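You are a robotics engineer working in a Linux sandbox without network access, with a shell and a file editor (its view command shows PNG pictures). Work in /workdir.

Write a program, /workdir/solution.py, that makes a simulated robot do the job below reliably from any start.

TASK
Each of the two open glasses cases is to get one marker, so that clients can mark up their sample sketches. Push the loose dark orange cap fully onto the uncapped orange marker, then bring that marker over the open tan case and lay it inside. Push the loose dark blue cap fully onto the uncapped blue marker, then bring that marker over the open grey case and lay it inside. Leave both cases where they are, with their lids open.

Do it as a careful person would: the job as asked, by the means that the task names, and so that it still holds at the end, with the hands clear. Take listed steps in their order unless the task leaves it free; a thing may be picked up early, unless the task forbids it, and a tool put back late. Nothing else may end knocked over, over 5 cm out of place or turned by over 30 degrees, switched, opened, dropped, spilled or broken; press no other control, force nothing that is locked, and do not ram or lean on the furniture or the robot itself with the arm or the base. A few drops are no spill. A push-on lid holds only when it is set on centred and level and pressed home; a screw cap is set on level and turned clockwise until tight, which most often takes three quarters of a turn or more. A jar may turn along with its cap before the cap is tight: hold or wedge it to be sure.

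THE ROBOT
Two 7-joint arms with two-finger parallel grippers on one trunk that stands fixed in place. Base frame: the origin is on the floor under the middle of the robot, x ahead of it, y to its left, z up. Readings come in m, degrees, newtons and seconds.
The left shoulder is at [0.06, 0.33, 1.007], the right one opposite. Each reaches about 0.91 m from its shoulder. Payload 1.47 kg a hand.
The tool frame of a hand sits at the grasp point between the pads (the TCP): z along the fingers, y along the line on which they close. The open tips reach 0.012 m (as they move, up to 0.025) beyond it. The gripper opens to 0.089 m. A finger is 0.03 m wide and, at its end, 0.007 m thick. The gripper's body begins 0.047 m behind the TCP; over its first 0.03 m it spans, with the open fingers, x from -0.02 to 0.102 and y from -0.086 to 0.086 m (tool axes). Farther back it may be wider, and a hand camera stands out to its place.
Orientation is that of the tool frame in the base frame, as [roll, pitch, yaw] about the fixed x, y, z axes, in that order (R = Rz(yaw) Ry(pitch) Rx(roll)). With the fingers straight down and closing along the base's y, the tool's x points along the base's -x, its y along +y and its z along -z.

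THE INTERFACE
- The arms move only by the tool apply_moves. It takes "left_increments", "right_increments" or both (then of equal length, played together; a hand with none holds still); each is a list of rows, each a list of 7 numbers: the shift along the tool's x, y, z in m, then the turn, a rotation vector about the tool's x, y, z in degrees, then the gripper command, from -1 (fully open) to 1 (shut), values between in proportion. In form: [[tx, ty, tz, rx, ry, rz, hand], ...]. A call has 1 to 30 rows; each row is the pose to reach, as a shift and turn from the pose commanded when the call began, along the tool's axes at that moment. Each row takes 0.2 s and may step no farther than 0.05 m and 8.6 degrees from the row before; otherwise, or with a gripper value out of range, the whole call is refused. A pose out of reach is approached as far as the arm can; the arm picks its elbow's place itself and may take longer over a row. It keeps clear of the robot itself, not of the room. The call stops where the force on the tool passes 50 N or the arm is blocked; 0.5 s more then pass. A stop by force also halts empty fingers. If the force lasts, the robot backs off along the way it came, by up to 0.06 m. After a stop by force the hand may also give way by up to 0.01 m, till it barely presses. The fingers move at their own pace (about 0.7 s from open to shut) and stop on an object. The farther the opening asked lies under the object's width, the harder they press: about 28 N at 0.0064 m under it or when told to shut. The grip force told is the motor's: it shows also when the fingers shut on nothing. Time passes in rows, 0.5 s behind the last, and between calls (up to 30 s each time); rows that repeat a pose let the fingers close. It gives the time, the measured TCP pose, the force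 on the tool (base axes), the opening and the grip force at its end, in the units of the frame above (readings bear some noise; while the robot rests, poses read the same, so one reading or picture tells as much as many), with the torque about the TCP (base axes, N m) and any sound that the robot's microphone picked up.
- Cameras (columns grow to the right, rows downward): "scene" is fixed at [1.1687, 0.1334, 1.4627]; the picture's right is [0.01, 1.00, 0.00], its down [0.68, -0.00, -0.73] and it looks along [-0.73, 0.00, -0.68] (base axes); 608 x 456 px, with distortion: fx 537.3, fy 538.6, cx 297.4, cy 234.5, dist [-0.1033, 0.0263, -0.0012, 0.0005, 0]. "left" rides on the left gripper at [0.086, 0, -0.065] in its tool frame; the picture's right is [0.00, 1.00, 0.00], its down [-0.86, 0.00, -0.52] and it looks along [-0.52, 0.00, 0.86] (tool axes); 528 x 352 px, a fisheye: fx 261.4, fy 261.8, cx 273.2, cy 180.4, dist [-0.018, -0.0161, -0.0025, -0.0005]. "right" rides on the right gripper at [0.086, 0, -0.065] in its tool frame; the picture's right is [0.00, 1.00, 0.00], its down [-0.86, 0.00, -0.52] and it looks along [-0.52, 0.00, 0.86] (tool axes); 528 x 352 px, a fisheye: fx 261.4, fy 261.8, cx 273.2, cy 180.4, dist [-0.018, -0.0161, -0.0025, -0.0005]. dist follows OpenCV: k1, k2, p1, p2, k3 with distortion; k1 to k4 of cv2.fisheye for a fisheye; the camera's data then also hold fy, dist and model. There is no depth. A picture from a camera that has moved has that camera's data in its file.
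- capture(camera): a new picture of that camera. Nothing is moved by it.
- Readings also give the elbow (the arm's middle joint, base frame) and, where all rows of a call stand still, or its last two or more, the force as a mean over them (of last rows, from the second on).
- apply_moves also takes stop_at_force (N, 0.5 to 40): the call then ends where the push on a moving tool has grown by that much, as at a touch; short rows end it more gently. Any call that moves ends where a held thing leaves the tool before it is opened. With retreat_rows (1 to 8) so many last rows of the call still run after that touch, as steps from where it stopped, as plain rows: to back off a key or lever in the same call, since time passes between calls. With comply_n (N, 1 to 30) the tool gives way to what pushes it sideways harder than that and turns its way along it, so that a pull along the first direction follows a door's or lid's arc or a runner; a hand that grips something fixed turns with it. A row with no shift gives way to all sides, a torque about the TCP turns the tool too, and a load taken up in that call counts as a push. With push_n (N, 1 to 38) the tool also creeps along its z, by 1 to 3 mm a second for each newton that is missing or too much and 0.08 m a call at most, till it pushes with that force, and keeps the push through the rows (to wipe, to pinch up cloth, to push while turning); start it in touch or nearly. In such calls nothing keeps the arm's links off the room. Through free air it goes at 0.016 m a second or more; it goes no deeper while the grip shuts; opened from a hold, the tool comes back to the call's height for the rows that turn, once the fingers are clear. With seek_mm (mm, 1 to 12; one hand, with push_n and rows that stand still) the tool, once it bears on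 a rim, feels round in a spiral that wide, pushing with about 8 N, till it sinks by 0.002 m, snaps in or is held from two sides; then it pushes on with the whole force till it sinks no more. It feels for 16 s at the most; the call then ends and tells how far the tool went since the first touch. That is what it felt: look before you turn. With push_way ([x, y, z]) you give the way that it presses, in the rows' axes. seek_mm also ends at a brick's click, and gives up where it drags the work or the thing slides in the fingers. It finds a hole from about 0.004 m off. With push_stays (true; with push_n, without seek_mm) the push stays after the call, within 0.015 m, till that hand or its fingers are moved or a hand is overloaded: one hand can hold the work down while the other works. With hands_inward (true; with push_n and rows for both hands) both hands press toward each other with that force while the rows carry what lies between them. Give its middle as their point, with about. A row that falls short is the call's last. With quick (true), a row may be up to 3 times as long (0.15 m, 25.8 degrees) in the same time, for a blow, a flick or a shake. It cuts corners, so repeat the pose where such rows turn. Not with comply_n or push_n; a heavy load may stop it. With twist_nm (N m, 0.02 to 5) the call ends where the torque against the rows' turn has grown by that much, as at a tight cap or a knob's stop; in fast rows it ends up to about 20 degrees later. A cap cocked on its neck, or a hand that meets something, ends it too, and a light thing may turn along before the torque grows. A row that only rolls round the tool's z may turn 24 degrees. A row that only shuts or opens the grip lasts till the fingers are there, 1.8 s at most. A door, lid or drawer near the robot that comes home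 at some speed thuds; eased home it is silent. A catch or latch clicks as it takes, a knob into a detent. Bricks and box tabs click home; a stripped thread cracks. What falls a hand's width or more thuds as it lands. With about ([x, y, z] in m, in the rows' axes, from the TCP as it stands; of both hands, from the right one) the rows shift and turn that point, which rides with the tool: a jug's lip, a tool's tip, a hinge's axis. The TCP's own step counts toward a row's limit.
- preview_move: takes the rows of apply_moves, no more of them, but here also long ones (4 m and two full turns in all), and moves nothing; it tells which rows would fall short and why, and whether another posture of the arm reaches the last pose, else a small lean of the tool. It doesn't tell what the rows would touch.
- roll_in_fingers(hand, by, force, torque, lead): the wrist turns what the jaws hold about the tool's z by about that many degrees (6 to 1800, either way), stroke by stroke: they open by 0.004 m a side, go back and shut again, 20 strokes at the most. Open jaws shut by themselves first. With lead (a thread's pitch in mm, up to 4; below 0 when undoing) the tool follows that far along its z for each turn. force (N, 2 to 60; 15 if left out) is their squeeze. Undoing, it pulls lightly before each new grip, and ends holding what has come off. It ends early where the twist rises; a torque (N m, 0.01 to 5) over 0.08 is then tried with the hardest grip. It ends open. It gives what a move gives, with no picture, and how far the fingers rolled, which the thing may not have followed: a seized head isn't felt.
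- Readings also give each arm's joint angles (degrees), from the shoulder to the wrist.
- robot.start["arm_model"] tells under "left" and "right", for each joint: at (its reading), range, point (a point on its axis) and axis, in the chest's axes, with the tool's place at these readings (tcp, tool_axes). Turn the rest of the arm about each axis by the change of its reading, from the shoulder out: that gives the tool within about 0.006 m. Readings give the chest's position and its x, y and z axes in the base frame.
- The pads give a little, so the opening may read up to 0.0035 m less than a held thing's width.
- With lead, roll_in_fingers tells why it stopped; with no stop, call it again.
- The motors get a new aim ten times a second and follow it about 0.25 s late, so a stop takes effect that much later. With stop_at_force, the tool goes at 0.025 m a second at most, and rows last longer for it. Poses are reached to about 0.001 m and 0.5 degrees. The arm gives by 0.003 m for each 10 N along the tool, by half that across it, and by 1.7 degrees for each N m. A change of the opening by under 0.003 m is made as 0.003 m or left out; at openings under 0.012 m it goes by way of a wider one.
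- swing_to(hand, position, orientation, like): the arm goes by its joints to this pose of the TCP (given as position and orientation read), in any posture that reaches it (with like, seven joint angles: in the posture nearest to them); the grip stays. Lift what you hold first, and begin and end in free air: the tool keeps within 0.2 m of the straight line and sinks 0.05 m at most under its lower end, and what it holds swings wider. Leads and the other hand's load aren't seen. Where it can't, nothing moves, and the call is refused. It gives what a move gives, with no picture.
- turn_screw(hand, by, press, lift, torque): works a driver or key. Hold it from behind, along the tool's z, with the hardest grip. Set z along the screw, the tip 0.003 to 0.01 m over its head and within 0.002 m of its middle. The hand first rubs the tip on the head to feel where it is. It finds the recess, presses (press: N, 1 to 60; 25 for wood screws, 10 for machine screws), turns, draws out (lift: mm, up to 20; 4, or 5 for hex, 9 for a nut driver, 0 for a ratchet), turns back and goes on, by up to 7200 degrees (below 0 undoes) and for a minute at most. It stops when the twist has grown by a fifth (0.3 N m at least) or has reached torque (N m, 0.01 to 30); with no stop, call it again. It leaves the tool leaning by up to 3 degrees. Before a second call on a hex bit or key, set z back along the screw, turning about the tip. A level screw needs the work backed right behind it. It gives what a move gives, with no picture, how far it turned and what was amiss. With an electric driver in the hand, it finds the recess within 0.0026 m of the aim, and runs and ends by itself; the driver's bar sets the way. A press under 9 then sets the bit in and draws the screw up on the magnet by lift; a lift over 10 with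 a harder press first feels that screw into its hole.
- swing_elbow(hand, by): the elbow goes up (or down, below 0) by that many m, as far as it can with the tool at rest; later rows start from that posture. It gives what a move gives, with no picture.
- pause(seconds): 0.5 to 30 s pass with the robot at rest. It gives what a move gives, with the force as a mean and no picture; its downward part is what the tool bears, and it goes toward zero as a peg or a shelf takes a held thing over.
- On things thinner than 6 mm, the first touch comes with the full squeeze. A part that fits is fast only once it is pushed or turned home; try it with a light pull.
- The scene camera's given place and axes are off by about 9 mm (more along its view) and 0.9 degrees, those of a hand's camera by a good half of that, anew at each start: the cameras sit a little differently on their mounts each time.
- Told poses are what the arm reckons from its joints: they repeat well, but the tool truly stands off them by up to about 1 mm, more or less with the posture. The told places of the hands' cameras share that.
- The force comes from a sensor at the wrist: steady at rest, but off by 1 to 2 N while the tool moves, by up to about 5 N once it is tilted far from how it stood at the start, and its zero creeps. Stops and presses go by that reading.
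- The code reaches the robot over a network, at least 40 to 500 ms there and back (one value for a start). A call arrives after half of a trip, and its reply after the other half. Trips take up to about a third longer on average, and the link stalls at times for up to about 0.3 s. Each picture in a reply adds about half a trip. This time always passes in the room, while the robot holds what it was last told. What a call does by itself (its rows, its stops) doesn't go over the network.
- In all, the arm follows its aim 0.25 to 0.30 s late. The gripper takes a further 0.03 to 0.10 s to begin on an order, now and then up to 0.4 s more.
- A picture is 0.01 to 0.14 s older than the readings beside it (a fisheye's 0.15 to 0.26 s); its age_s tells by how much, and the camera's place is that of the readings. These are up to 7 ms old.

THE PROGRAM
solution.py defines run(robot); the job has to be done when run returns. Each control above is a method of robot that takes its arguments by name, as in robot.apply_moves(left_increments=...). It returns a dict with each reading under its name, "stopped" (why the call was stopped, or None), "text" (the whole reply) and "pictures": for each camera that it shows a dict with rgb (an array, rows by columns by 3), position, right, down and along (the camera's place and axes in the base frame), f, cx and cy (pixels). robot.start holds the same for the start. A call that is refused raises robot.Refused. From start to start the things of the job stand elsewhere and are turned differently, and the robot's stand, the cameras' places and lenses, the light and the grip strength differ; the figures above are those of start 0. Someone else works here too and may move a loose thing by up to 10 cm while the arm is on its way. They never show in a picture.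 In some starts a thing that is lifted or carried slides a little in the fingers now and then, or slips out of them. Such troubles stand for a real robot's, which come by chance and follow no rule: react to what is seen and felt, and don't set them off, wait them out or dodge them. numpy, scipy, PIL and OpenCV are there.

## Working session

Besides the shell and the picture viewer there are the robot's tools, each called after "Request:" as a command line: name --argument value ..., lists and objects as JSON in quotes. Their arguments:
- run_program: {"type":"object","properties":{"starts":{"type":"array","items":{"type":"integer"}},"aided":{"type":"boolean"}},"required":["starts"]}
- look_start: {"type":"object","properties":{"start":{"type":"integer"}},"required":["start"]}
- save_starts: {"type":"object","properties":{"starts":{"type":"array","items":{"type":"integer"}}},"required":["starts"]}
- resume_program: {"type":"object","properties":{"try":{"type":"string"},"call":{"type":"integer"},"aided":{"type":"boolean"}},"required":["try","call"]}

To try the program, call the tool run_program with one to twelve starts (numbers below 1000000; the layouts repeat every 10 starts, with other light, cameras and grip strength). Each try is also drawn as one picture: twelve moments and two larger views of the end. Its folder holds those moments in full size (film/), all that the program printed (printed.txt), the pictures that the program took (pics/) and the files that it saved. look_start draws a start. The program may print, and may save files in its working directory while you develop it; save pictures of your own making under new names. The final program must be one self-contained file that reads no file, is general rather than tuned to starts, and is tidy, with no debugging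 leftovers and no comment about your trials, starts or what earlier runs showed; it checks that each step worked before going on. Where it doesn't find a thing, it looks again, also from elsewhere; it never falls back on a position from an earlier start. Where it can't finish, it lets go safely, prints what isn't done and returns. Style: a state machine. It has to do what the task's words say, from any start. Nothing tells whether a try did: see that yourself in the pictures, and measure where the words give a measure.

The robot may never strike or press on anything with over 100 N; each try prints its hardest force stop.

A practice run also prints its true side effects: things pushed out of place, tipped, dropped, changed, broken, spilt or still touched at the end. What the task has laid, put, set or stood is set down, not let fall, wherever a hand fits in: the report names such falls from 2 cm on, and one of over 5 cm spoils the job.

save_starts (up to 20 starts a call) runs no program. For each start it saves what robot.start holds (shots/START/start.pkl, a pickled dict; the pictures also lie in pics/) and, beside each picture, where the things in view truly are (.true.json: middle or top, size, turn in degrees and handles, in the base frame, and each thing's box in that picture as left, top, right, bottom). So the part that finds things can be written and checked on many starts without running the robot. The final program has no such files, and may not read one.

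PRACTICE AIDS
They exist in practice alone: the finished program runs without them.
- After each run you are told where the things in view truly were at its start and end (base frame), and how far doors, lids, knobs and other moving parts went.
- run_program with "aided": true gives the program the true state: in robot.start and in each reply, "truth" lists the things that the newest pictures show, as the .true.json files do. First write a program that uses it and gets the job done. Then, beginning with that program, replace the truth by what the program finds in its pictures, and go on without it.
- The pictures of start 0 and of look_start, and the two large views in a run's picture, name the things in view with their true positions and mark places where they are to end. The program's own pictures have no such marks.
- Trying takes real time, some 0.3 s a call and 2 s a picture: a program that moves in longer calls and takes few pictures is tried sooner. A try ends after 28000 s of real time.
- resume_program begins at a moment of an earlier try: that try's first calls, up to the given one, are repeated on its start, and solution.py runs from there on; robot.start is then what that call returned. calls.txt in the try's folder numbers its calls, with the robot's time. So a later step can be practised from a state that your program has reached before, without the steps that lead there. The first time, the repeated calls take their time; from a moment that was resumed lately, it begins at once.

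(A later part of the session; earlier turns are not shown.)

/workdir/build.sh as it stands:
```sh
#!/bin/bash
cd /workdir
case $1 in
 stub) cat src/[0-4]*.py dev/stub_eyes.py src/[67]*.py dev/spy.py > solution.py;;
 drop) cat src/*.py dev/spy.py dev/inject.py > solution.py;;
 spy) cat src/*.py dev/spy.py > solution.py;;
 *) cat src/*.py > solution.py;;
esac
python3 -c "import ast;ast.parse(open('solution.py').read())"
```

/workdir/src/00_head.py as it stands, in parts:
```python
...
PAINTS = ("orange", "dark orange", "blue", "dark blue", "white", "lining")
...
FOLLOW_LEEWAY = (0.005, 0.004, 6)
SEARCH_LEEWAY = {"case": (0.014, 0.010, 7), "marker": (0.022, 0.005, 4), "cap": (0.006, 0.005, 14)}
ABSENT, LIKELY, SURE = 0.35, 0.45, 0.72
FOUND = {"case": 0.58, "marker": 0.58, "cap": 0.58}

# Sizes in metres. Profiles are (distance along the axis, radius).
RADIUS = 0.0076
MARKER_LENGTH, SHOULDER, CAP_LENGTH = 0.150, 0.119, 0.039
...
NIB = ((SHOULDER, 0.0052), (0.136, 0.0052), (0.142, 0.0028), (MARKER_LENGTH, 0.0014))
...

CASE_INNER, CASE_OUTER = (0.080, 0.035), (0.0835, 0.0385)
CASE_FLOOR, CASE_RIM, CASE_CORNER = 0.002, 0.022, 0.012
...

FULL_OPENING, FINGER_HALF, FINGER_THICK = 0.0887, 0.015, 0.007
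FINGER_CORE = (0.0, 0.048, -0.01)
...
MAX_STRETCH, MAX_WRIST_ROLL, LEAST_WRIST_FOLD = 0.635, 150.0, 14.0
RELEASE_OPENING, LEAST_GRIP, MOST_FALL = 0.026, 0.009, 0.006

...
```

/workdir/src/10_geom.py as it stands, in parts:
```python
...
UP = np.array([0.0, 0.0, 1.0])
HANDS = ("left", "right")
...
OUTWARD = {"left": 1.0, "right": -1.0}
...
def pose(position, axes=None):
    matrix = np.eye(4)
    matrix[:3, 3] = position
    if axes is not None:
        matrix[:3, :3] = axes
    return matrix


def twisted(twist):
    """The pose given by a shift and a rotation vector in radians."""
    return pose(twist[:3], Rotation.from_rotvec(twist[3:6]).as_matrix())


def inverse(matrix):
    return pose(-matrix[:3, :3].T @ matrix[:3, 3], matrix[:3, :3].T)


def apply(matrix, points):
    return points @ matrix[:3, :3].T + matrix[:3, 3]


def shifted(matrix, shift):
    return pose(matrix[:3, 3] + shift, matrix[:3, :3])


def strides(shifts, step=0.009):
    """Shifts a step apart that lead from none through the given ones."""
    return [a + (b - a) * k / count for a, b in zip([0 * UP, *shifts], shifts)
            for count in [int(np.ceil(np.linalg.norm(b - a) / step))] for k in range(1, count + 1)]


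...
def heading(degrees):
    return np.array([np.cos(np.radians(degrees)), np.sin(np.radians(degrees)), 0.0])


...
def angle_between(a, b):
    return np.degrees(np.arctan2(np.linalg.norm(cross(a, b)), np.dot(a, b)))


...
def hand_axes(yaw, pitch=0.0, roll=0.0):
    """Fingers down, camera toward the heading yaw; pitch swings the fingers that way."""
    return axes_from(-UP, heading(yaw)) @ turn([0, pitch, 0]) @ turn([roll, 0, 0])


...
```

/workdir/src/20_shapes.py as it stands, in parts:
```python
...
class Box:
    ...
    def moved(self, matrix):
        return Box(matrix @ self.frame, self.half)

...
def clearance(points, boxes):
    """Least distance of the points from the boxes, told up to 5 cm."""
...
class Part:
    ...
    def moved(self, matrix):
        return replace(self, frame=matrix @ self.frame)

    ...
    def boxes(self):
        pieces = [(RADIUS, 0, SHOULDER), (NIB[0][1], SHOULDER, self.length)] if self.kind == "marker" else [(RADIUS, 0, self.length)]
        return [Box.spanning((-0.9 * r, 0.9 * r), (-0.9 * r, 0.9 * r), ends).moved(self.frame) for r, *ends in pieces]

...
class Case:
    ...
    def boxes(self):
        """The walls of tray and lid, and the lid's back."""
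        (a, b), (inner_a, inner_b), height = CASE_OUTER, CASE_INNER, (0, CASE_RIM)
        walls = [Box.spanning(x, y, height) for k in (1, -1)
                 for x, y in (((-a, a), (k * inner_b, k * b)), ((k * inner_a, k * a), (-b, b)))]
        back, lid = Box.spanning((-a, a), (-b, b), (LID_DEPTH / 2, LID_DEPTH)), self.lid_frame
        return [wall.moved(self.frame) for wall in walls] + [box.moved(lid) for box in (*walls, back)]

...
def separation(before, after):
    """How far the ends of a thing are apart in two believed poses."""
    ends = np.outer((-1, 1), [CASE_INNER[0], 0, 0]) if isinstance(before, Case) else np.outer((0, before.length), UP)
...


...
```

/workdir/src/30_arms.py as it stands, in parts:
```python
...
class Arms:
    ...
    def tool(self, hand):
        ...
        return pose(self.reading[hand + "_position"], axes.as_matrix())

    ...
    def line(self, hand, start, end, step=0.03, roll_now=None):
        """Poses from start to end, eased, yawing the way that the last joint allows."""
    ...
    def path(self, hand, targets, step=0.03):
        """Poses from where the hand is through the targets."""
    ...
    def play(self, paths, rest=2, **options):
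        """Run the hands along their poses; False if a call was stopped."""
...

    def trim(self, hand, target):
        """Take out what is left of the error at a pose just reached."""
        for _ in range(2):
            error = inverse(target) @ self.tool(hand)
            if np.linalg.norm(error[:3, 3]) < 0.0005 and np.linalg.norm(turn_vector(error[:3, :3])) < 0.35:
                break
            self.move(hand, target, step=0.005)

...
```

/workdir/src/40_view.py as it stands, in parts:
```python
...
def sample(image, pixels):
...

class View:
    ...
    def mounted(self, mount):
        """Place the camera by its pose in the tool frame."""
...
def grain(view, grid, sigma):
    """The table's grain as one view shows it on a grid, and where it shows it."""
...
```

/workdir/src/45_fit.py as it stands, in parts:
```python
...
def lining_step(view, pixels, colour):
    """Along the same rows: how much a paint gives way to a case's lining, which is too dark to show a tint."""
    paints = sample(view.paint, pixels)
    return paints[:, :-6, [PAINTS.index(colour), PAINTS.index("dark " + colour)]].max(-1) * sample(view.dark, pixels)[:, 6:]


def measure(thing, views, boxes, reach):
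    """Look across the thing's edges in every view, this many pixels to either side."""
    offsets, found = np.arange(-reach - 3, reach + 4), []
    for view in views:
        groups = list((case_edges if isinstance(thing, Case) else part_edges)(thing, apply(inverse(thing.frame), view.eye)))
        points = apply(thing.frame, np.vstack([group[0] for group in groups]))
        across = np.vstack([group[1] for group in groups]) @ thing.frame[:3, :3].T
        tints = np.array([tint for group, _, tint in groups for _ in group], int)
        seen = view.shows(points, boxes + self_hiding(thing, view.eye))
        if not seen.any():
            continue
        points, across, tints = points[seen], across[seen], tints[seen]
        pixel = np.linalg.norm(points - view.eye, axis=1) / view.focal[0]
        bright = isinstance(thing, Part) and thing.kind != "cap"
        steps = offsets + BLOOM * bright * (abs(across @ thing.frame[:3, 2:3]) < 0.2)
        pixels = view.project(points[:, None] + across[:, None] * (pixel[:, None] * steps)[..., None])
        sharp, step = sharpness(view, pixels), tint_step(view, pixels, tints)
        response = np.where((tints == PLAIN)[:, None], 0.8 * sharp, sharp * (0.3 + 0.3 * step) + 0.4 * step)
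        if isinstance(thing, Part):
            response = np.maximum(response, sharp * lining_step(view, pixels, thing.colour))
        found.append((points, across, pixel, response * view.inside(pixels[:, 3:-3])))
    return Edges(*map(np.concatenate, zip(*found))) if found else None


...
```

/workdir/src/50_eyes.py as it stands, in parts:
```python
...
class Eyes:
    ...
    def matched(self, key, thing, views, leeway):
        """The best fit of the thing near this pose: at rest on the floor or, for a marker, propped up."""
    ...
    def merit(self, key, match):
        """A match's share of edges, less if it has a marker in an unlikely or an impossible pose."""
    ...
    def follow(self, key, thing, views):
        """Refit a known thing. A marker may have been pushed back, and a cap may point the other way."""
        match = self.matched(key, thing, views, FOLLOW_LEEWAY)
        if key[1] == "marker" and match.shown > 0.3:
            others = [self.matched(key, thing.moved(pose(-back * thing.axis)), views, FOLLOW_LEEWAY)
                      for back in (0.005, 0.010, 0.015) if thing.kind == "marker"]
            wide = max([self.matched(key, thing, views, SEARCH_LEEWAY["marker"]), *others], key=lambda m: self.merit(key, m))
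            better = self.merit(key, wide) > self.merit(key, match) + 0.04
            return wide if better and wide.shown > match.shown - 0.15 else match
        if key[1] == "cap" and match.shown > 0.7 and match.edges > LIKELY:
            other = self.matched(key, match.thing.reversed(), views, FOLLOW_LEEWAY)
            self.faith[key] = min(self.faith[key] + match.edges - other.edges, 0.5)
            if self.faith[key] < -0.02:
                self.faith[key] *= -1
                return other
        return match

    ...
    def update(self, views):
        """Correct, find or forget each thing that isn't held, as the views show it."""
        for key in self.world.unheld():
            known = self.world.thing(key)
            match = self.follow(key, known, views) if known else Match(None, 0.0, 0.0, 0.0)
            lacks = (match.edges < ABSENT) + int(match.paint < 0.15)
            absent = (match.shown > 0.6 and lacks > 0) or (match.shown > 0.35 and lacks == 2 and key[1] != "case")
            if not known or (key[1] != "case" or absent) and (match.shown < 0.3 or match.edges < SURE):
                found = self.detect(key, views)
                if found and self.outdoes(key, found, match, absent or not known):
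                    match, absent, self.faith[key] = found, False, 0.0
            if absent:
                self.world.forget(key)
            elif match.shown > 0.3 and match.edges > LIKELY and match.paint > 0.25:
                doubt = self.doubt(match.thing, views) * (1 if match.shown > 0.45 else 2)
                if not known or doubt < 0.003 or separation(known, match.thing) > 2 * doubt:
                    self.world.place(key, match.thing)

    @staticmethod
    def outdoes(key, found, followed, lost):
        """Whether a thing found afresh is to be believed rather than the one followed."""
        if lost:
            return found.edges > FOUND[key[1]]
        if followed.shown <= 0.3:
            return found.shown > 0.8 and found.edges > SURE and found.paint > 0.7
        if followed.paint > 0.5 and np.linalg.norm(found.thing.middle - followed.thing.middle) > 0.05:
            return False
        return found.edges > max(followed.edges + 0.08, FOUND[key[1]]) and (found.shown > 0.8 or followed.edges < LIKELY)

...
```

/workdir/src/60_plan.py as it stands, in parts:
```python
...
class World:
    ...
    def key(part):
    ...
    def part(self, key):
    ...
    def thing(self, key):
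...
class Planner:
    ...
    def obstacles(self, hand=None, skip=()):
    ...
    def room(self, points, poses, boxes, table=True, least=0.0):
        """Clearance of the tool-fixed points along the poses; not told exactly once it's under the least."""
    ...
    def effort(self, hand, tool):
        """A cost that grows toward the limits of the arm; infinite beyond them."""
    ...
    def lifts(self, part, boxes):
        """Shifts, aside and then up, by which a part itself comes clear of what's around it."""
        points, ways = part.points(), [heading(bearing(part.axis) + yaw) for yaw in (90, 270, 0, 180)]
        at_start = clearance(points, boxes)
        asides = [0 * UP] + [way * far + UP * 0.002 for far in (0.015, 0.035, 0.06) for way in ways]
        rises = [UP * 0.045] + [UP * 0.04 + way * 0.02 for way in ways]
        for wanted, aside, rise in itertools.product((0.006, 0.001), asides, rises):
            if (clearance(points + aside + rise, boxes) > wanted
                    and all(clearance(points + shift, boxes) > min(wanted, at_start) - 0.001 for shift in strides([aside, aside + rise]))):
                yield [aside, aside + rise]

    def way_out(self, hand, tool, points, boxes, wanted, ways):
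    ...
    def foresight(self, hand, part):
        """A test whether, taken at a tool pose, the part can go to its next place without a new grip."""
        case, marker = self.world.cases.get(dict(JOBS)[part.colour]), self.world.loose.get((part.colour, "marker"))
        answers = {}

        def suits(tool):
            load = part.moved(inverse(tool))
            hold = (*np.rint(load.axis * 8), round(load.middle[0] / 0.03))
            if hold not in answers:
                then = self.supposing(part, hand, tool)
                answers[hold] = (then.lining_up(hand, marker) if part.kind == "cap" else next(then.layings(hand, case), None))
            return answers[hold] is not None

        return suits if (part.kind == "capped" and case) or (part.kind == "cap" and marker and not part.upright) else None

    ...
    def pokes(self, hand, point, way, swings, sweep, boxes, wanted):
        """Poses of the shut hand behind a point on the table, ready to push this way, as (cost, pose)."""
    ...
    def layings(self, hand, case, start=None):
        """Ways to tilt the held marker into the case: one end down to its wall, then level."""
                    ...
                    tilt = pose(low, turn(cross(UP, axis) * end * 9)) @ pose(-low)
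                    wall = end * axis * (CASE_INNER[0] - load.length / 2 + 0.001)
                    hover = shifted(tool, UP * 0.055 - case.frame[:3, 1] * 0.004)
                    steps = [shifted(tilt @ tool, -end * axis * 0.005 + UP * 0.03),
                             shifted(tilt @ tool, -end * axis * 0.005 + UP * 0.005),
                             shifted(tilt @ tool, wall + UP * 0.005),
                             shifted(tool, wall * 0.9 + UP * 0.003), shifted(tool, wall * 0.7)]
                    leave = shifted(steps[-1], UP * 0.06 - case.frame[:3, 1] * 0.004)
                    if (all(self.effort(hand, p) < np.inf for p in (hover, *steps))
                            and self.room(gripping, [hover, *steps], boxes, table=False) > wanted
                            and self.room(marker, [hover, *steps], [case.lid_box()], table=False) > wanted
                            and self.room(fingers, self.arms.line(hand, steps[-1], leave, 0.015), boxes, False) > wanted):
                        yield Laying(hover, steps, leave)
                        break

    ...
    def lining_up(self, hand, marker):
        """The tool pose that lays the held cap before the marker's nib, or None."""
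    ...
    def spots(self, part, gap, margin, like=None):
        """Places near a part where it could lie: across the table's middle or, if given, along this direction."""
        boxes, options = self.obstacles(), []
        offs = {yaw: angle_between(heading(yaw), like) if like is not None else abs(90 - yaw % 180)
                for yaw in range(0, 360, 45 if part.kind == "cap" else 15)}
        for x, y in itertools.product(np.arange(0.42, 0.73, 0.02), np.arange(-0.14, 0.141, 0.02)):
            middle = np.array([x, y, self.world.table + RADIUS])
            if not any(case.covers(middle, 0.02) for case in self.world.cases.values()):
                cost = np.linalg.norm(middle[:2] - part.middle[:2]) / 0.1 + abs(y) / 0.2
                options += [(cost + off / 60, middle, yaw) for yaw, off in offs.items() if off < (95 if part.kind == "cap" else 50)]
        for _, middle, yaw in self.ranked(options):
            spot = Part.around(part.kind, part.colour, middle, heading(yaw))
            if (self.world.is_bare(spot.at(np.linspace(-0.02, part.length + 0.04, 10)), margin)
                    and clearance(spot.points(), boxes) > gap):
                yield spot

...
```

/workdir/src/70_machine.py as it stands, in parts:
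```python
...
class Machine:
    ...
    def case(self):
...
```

```bash
cd /workdir && grep -n "def review" -A14 src/70_machine.py && grep -n "VISITS =" -A2 src/00_head.py && awk 'length>120 {print FILENAME":"FNR": "$0}' src/*.py
```

```text
443:    def review(self):
444-        """Look into the filled cases once more; a job that doesn't hold any more is taken up again."""
445-        for colour, case in JOBS:
446-            if colour in self.done:
447-                for hand, target in self.lookouts(self.world.last_seen[case, "case"]):
448-                    if self.look_from(hand, target):
449-                        break
450-                self.done.discard(colour)
451-                self.confirm()
452-                if colour not in self.done:
453-                    return self.decide
454-        return self.finish
455-
456-    def give_up(self):
457-        """Leave the job in hand and go on with the next."""
88:VISITS = {"decide": 160, "search": 16, "take": 36, "shove": 5, "set_down": 26,
89-          "slip_on": 10, "press_home": 10, "lay": 10, "review": 4}
90-
src/00_head.py:67: FINGER_EDGES = (((0.0140, 0.0470, 0.0113), (0.0143, 0.0499, 0.0115)), ((0.0100, 0.0451, 0.0117), (-0.012, 0.0451, 0.0117)),
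src/00_head.py:68:                 ((-0.0148, 0.0449, 0.009), (-0.0148, 0.0448, -0.022)), ((0.0153, 0.0518, 0.0100), (0.0153, 0.0518, -0.002)))
src/20_shapes.py:129:         pieces = [(RADIUS, 0, SHOULDER), (NIB[0][1], SHOULDER, self.length)] if self.kind == "marker" else [(RADIUS, 0, self.length)]
src/40_view.py:73:         self.tint = np.stack([(red - green - 0.6 * (green - blue)) / 0.10, (blue - red) / 0.35, green / 0.3, 0 * red], -1)
src/40_view.py:148:     picks = {view: np.vstack([mounts[view.hand] + pick[13 + 6 * k:19 + 6 * k], pick[:1]]) for k, view in enumerate(views)}
src/40_view.py:158:             layers = [(view, *grain(view.mounted(told[hand] @ twisted(picks[view] @ unknowns)), grid, sigma)) for view in own]
src/45_fit.py:127:     return paints[:, :-6, [PAINTS.index(colour), PAINTS.index("dark " + colour)]].max(-1) * sample(view.dark, pixels)[:, 6:]
src/45_fit.py:134:         groups = list((case_edges if isinstance(thing, Case) else part_edges)(thing, apply(inverse(thing.frame), view.eye)))
src/50_eyes.py:95:         return boxes + [box for colour, case in self.world.cases.items() if (colour, "case") != key for box in case.boxes()]
src/50_eyes.py:198:             wide = max([self.matched(key, thing, views, SEARCH_LEEWAY["marker"]), *others], key=lambda m: self.merit(key, m))
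src/50_eyes.py:240:         return found.edges > max(followed.edges + 0.08, FOUND[key[1]]) and (found.shown > 0.8 or followed.edges < LIKELY)
src/50_eyes.py:255:         if after.edges > max(before.edges + 0.1, LIKELY) and separation(part, after.thing) > (0.004 if part.kind == "cap" else 0.002):
src/60_plan.py:176:                     rooms[k] = self.room(points, self.arms.path(hand, way, step=0.012), boxes, least=min(at_ends - 0.001, 0))
src/60_plan.py:243:                     and all(clearance(points + shift, boxes) > min(wanted, at_start) - 0.001 for shift in strides([aside, aside + rise]))):
src/60_plan.py:267:                 answers[hold] = (then.lining_up(hand, marker) if part.kind == "cap" else next(then.layings(hand, case), None))
src/60_plan.py:270:         return suits if (part.kind == "capped" and case) or (part.kind == "cap" and marker and not part.upright) else None
src/60_plan.py:302:             found[hand] = list(itertools.islice(self.pokes(hand, end, way, (0, 7, -7, 14, -14), sweep, boxes, wanted), 6))
src/60_plan.py:329:                     if self.effort(hand, end) < np.inf and clearance(behind - way * 0.005 + np.zeros((1, 3)), fingers) < 0:
src/60_plan.py:384:                             and self.room(fingers, self.arms.line(hand, steps[-1], leave, 0.015), boxes, False) > wanted):
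src/60_plan.py:420:                 options += [(cost + off / 60, middle, yaw) for yaw, off in offs.items() if off < (95 if part.kind == "cap" else 50)]
src/70_machine.py:69:         self.arms.play({hand: self.arms.path(hand, [shifted(self.arms.tool(hand), UP * 0.045)], 0.01) for hand in hands})
src/70_machine.py:103:         for y, x in itertools.product((0.32, 0.40, 0.48, 0.56), self.world.centre[0] + np.array([-0.03, 0.05, -0.1, 0.12])):
src/70_machine.py:186:             paths = {hand: self.arms.path(hand, [pose([x, y * OUTWARD[hand], z], hand_axes(yaw * OUTWARD[hand], pitch))])
src/70_machine.py:376:             self.arms.play({hand: self.arms.path(hand, [shifted(self.arms.tool(hand), way * OUTWARD[hand] * step)], 0.002)
```

```bash
cd /workdir && export OMP_NUM_THREADS=1 OPENBLAS_NUM_THREADS=1 && python3 dev/replay.py 019_start59:40 > /tmp/before.txt; python3 - <<'E'
def edit(p,pairs):
    s=open(p).read()
    for a,b in pairs:
        assert s.count(a)==1,(p,a)
        s=s.replace(a,b)
    open(p,'w').write(s)
edit('src/00_head.py',[('''FINGER_EDGES = (((0.0140, 0.0470, 0.0113), (0.0143, 0.0499, 0.0115)), ((0.0100, 0.0451, 0.0117), (-0.012, 0.0451, 0.0117)),
                ((-0.0148, 0.0449, 0.009), (-0.0148, 0.0448, -0.022)), ((0.0153, 0.0518, 0.0100), (0.0153, 0.0518, -0.002)))
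''','''FINGER_EDGES = (((0.0140, 0.0470, 0.0113), (0.0143, 0.0499, 0.0115)),
                ((0.0100, 0.0451, 0.0117), (-0.0120, 0.0451, 0.0117)),
                ((-0.0148, 0.0449, 0.0090), (-0.0148, 0.0448, -0.0220)),
                ((0.0153, 0.0518, 0.0100), (0.0153, 0.0518, -0.0020)))

# The arm's links and limits.
'''),
('''CASE_INNER, CASE_OUTER =''','''# The cases' half sizes, heights and open lids.
CASE_INNER, CASE_OUTER ='''),
('''FULL_OPENING, FINGER_HALF''','''# The gripper, with a point inside an open finger and those of its edges that the hand camera sees.
FULL_OPENING, FINGER_HALF'''),
('''RELEASE_OPENING, LEAST_GRIP''','''
# The opening that lets a part go, the least one that holds a part, and how far a marker may sink when let go.
RELEASE_OPENING, LEAST_GRIP''')])
edit('src/20_shapes.py',[('''        pieces = [(RADIUS, 0, SHOULDER), (NIB[0][1], SHOULDER, self.length)] if self.kind == "marker" else [(RADIUS, 0, self.length)]
''','''        pieces = [(RADIUS, 0, self.length)]
        if self.kind == "marker":
            pieces = [(RADIUS, 0, SHOULDER), (NIB[0][1], SHOULDER, self.length)]
''')])
edit('src/40_view.py',[('''        self.tint = np.stack([(red - green - 0.6 * (green - blue)) / 0.10, (blue - red) / 0.35, green / 0.3, 0 * red], -1)
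''','''        redness, coolness = (red - green - 0.6 * (green - blue)) / 0.10, (blue - red) / 0.35
        self.tint = np.stack([redness, coolness, green / 0.3, 0 * red], -1)
'''),
('''    picks = {view: np.vstack([mounts[view.hand] + pick[13 + 6 * k:19 + 6 * k], pick[:1]]) for k, view in enumerate(views)}
''','''    picks = {view: np.vstack([mounts[view.hand] + pick[13 + 6 * k:19 + 6 * k], pick[:1]])
             for k, view in enumerate(views)}
'''),
('''            layers = [(view, *grain(view.mounted(told[hand] @ twisted(picks[view] @ unknowns)), grid, sigma)) for view in own]
''','''            layers = [(view, *grain(view.mounted(told[hand] @ twisted(picks[view] @ unknowns)), grid, sigma))
                      for view in own]
''')])
edit('src/45_fit.py',[('''    paints = sample(view.paint, pixels)
    return paints[:, :-6, [PAINTS.index(colour), PAINTS.index("dark " + colour)]].max(-1) * sample(view.dark, pixels)[:, 6:]
''','''    paint = sample(view.paint, pixels)[..., [PAINTS.index(colour), PAINTS.index("dark " + colour)]].max(-1)
    return paint[:, :-6] * sample(view.dark, pixels)[:, 6:]
'''),
('''    offsets, found = np.arange(-reach - 3, reach + 4), []
    for view in views:
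        groups = list((case_edges if isinstance(thing, Case) else part_edges)(thing, apply(inverse(thing.frame), view.eye)))
''','''    offsets, found = np.arange(-reach - 3, reach + 4), []
    edges_of = case_edges if isinstance(thing, Case) else part_edges
    for view in views:
        groups = list(edges_of(thing, apply(inverse(thing.frame), view.eye)))
''')])
edit('src/50_eyes.py',[('''        return boxes + [box for colour, case in self.world.cases.items() if (colour, "case") != key for box in case.boxes()]
''','''        cases = [case for colour, case in self.world.cases.items() if (colour, "case") != key]
        return boxes + [box for case in cases for box in case.boxes()]
'''),
('''            others = [self.matched(key, thing.moved(pose(-back * thing.axis)), views, FOLLOW_LEEWAY)
                      for back in (0.005, 0.010, 0.015) if thing.kind == "marker"]
            wide = max([self.matched(key, thing, views, SEARCH_LEEWAY["marker"]), *others], key=lambda m: self.merit(key, m))
''','''            others = [self.matched(key, thing, views, SEARCH_LEEWAY["marker"])]
            others += [self.matched(key, thing.moved(pose(-back * thing.axis)), views, FOLLOW_LEEWAY)
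                       for back in (0.005, 0.010, 0.015) if thing.kind == "marker"]
            wide = max(others, key=lambda other: self.merit(key, other))
'''),
('''        return found.edges > max(followed.edges + 0.08, FOUND[key[1]]) and (found.shown > 0.8 or followed.edges < LIKELY)
''','''        return found.edges > max(followed.edges + 0.08, FOUND) and (found.shown > 0.8 or followed.edges < LIKELY)
'''),
('''            return found.edges > FOUND[key[1]]
''','''            return found.edges > FOUND
'''),
('def outdoes(key, found, followed, lost):','def outdoes(found, followed, lost):'),
('self.outdoes(key, found, match,','self.outdoes(found, match,'),
('''        if after.edges > max(before.edges + 0.1, LIKELY) and separation(part, after.thing) > (0.004 if part.kind == "cap" else 0.002):
''','''        slid = separation(part, after.thing) > (0.004 if part.kind == "cap" else 0.002)
        if slid and after.edges > max(before.edges + 0.1, LIKELY):
''')])
edit('src/00_head.py',[('''ABSENT, LIKELY, SURE = 0.35, 0.45, 0.72
FOUND = {"case": 0.58, "marker": 0.58, "cap": 0.58}
''','''ABSENT, LIKELY, FOUND, SURE = 0.35, 0.45, 0.58, 0.72
''')])
edit('src/60_plan.py',[('''                    rooms[k] = self.room(points, self.arms.path(hand, way, step=0.012), boxes, least=min(at_ends - 0.001, 0))
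''','''                    poses = self.arms.path(hand, way, step=0.012)
                    rooms[k] = self.room(points, poses, boxes, least=min(at_ends - 0.001, 0))
'''),
('''            if (clearance(points + aside + rise, boxes) > wanted
                    and all(clearance(points + shift, boxes) > min(wanted, at_start) - 0.001 for shift in strides([aside, aside + rise]))):
                yield [aside, aside + rise]
''','''            way, least = [aside, aside + rise], min(wanted, at_start) - 0.001
            if (clearance(points + way[-1], boxes) > wanted
                    and all(clearance(points + shift, boxes) > least for shift in strides(way))):
                yield way
'''),
('''                answers[hold] = (then.lining_up(hand, marker) if part.kind == "cap" else next(then.layings(hand, case), None))
            return answers[hold] is not None

        return suits if (part.kind == "capped" and case) or (part.kind == "cap" and marker and not part.upright) else None
''','''                answers[hold] = then.lining_up(hand, marker) if is_cap else next(then.layings(hand, case), None)
            return answers[hold] is not None

        return suits if (part.kind == "capped" and case) or (is_cap and marker and not part.upright) else None
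'''),
('''        answers = {}
''','''        is_cap, answers = part.kind == "cap", {}
'''),
('''            found[hand] = list(itertools.islice(self.pokes(hand, end, way, (0, 7, -7, 14, -14), sweep, boxes, wanted), 6))
''','''            pokes = self.pokes(hand, end, way, (0, 7, -7, 14, -14), sweep, boxes, wanted)
            found[hand] = list(itertools.islice(pokes, 6))
'''),
('''clearance(behind - way * 0.005 + np.zeros((1, 3)), fingers) < 0''','''clearance(behind[None] - way * 0.005, fingers) < 0'''),
('''                    if (all(self.effort(hand, p) < np.inf for p in (hover, *steps))
''','''                    leaving = self.arms.line(hand, steps[-1], leave, 0.015)
                    if (all(self.effort(hand, p) < np.inf for p in (hover, *steps))
'''),
('''self.room(fingers, self.arms.line(hand, steps[-1], leave, 0.015), boxes, False) > wanted):''','''self.room(fingers, leaving, boxes, table=False) > wanted):'''),
('''        boxes, options = self.obstacles(), []
        offs = {yaw: angle_between(heading(yaw), like) if like is not None else abs(90 - yaw % 180)
                for yaw in range(0, 360, 45 if part.kind == "cap" else 15)}
''','''        boxes, options = self.obstacles(), []
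        stride, most = (45, 95) if part.kind == "cap" else (15, 50)
        offs = {yaw: angle_between(heading(yaw), like) if like is not None else abs(90 - yaw % 180)
                for yaw in range(0, 360, stride)}
'''),
('''if off < (95 if part.kind == "cap" else 50)]''','''if off < most]''')])
edit('src/70_machine.py',[('''        self.arms.play({hand: self.arms.path(hand, [shifted(self.arms.tool(hand), UP * 0.045)], 0.01) for hand in hands})
''','''        self.arms.nudge_all({hand: UP * 0.045 for hand in hands}, step=0.01)
'''),
('''        for y, x in itertools.product((0.32, 0.40, 0.48, 0.56), self.world.centre[0] + np.array([-0.03, 0.05, -0.1, 0.12])):
            target = pose([x, OUTWARD[hand] * y, self.world.table + 0.16], hand_axes(0))
''','''        for y, ahead in itertools.product((0.32, 0.40, 0.48, 0.56), (-0.03, 0.05, -0.1, 0.12)):
            target = pose([self.world.centre[0] + ahead, OUTWARD[hand] * y, self.world.table + 0.16], hand_axes(0))
'''),
('''            paths = {hand: self.arms.path(hand, [pose([x, y * OUTWARD[hand], z], hand_axes(yaw * OUTWARD[hand], pitch))])
                     for hand in HANDS}
''','''            paths = {hand: self.arms.path(hand, [pose([x, y * side, z], hand_axes(yaw * side, pitch))])
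                     for hand, side in OUTWARD.items()}
'''),
('''            self.arms.play({hand: self.arms.path(hand, [shifted(self.arms.tool(hand), way * OUTWARD[hand] * step)], 0.002)
                            for hand in HANDS})
''','''            self.arms.nudge_all({hand: way * OUTWARD[hand] * step for hand in HANDS}, step=0.002)
''')])
edit('src/30_arms.py',[('''    def trim(self''','''    def nudge_all(self, shifts, step):
        """Shift several hands together, each by its own vector."""
        self.play({hand: self.path(hand, [shifted(self.tool(hand), shift)], step) for hand, shift in shifts.items()})

    def trim(self''')])
E
./build.sh spy; awk 'length>120 {print FILENAME":"FNR": "$0}' src/*.py; python3 dev/replay.py 019_start59:40 > /tmp/after.txt; cat /tmp/before.txt /tmp/after.txt; python3 dev/fuzz2.py 3 5; cat src/00_head.py | sed -n 18,110p
```

```text
019_start59 0.7s/pic err [0.6 1. ] 
019_start59 0.6s/pic err [0.6 1. ] 
3 tan [[-98, 25, 32], [58, 10, 10]] 19s
{'direct': 4, 'none': 1} {'direct': 6, 'none': 19}
from scipy.spatial.transform import Rotation

JOBS = (("orange", "tan"), ("blue", "grey"))

# The table's height is taken as built unless the cameras find it off by more than this.
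TABLE_HEIGHT, TABLE_DOUBT = 0.75, 0.003

# The part of the table that is searched, and the size of a cell in maps of it.
MAP_LOW, MAP_HIGH, MAP_STEP = np.array([0.25, -0.60]), np.array([0.88, 0.60]), 0.003

# Pictures are scaled so that the table's wood has this colour.
WOOD = np.array([154.0, 91.0, 39.0])
PAINTS = ("orange", "dark orange", "blue", "dark blue", "white", "lining")

# How the inside of an edge differs from its outside; PLAIN edges have like colours on both sides.
REDDER, COOLER, LIGHTER, PLAIN = range(4)

# Edges are sought in brightness and, weighted more, in two colour differences.
TONE_AXES = np.array([[0.33, 0.33, 0.33], [1.0, -1.0, 0.0], [0.0, 0.8, -0.8]], np.float32).T
EDGE_CONTRAST, FIT_STIFFNESS, SIGHT = 0.5, 1.8, 0.42

# Blur makes a marker look this many pixels wider on either side.
BLOOM = 0.7

# How far a fit may move a thing (along, aside, degrees), and what its share of matching edges means.
FOLLOW_LEEWAY = (0.005, 0.004, 6)
SEARCH_LEEWAY = {"case": (0.014, 0.010, 7), "marker": (0.022, 0.005, 4), "cap": (0.006, 0.005, 14)}
ABSENT, LIKELY, FOUND, SURE = 0.35, 0.45, 0.58, 0.72

# Sizes in metres. Profiles are (distance along the axis, radius).
RADIUS = 0.0076
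MARKER_LENGTH, SHOULDER, CAP_LENGTH = 0.150, 0.119, 0.039
BAND = (0.0355, 0.050)
BARREL = ((0.0, 0.0064), (BAND[0], RADIUS), (SHOULDER, RADIUS))
NIB = ((SHOULDER, 0.0052), (0.136, 0.0052), (0.142, 0.0028), (MARKER_LENGTH, 0.0014))
CAP = ((0.0, RADIUS), (CAP_LENGTH, 0.0062))
LENGTH = {"marker": MARKER_LENGTH, "cap": CAP_LENGTH, "capped": SHOULDER + CAP_LENGTH}

# The stretch of a part's axis that nothing else can share, and rough heights of the ends of a propped marker.
CORE = {"marker": (0.01, 0.11), "cap": (0.033, 0.04), "capped": (0.01, 0.149)}
PROPS = ((0.0, 0.022), (0.022, 0.0), (0.02, 0.02))

# The cases' half sizes, heights and open lids.
CASE_INNER, CASE_OUTER = (0.080, 0.035), (0.0835, 0.0385)
CASE_FLOOR, CASE_RIM, CASE_CORNER = 0.002, 0.022, 0.012
LID_ANGLE, LID_DEPTH = 100.0, 0.022

# The gripper, with a point inside an open finger and those of its edges that the hand camera sees.
FULL_OPENING, FINGER_HALF, FINGER_THICK = 0.0887, 0.015, 0.007
FINGER_CORE = (0.0, 0.048, -0.01)
FINGER_EDGES = (((0.0140, 0.0470, 0.0113), (0.0143, 0.0499, 0.0115)),
                ((0.0100, 0.0451, 0.0117), (-0.0120, 0.0451, 0.0117)),
                ((-0.0148, 0.0449, 0.0090), (-0.0148, 0.0448, -0.0220)),
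                ((0.0153, 0.0518, 0.0100), (0.0153, 0.0518, -0.0020)))

# The arm's links and limits.
UPPER_ARM, FOREARM, FOREARM_SKEW, WRIST_BACK, WRIST_ASIDE = 0.298, 0.351, 0.222, 0.247, 0.076
MAX_STRETCH, MAX_WRIST_ROLL, LEAST_WRIST_FOLD = 0.635, 150.0, 14.0

# The opening that lets a part go, the least one that holds a part, and how far a marker may sink when let go.
RELEASE_OPENING, LEAST_GRIP, MOST_FALL = 0.026, 0.009, 0.006

# The cap is held this far from its mouth, is set down this far before the nib, and slides on to these depths.
CAP_GRIP, LINE_UP_GAP = 0.024, 0.008
ENTRY_DEPTH, CATCH_DEPTH, LOOSE_DEPTH = 0.007, 0.012, 0.0295

# The shut hands start this far from the marker's ends; the cost of each turn of a hand to it.
PUSH_GAP, MOST_PUSH = 0.004, 40.0
PUSH_SPINS = {180: 0.0, 0: 0.5, 90: 1.0, -90: 1.0}

# Poses of the left hand for the first look (x, y, z, yaw, pitch); the right one mirrors them.
SURVEY_POSES = ((0.56, 0.22, 0.97, -90, 0), (0.53, 0.21, 1.00, -10, 28), (0.60, 0.14, 0.92, 10, 0))

# Offsets of the cap (aside, up) to try in turn, should its rim catch on the neck.
PROBES = ((0.0, 0.0), (0.0008, 0.0004), (-0.0008, 0.0004), (0.0, 0.001))

# How often a state may be entered for one marker.
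VISITS = {"decide": 160, "search": 16, "take": 36, "shove": 5, "set_down": 26,
          "slip_on": 10, "press_home": 10, "lay": 10, "review": 4}

# With every so many setbacks the marker is taken to another place for capping.
SETBACKS_IN_PLACE = 4
```

```bash
cd /workdir && ./build.sh && grep -c "" solution.py && grep -n "pickle\|open(\|truth\|spy\|Spy" solution.py; echo checked
```

```text
2131
checked
```

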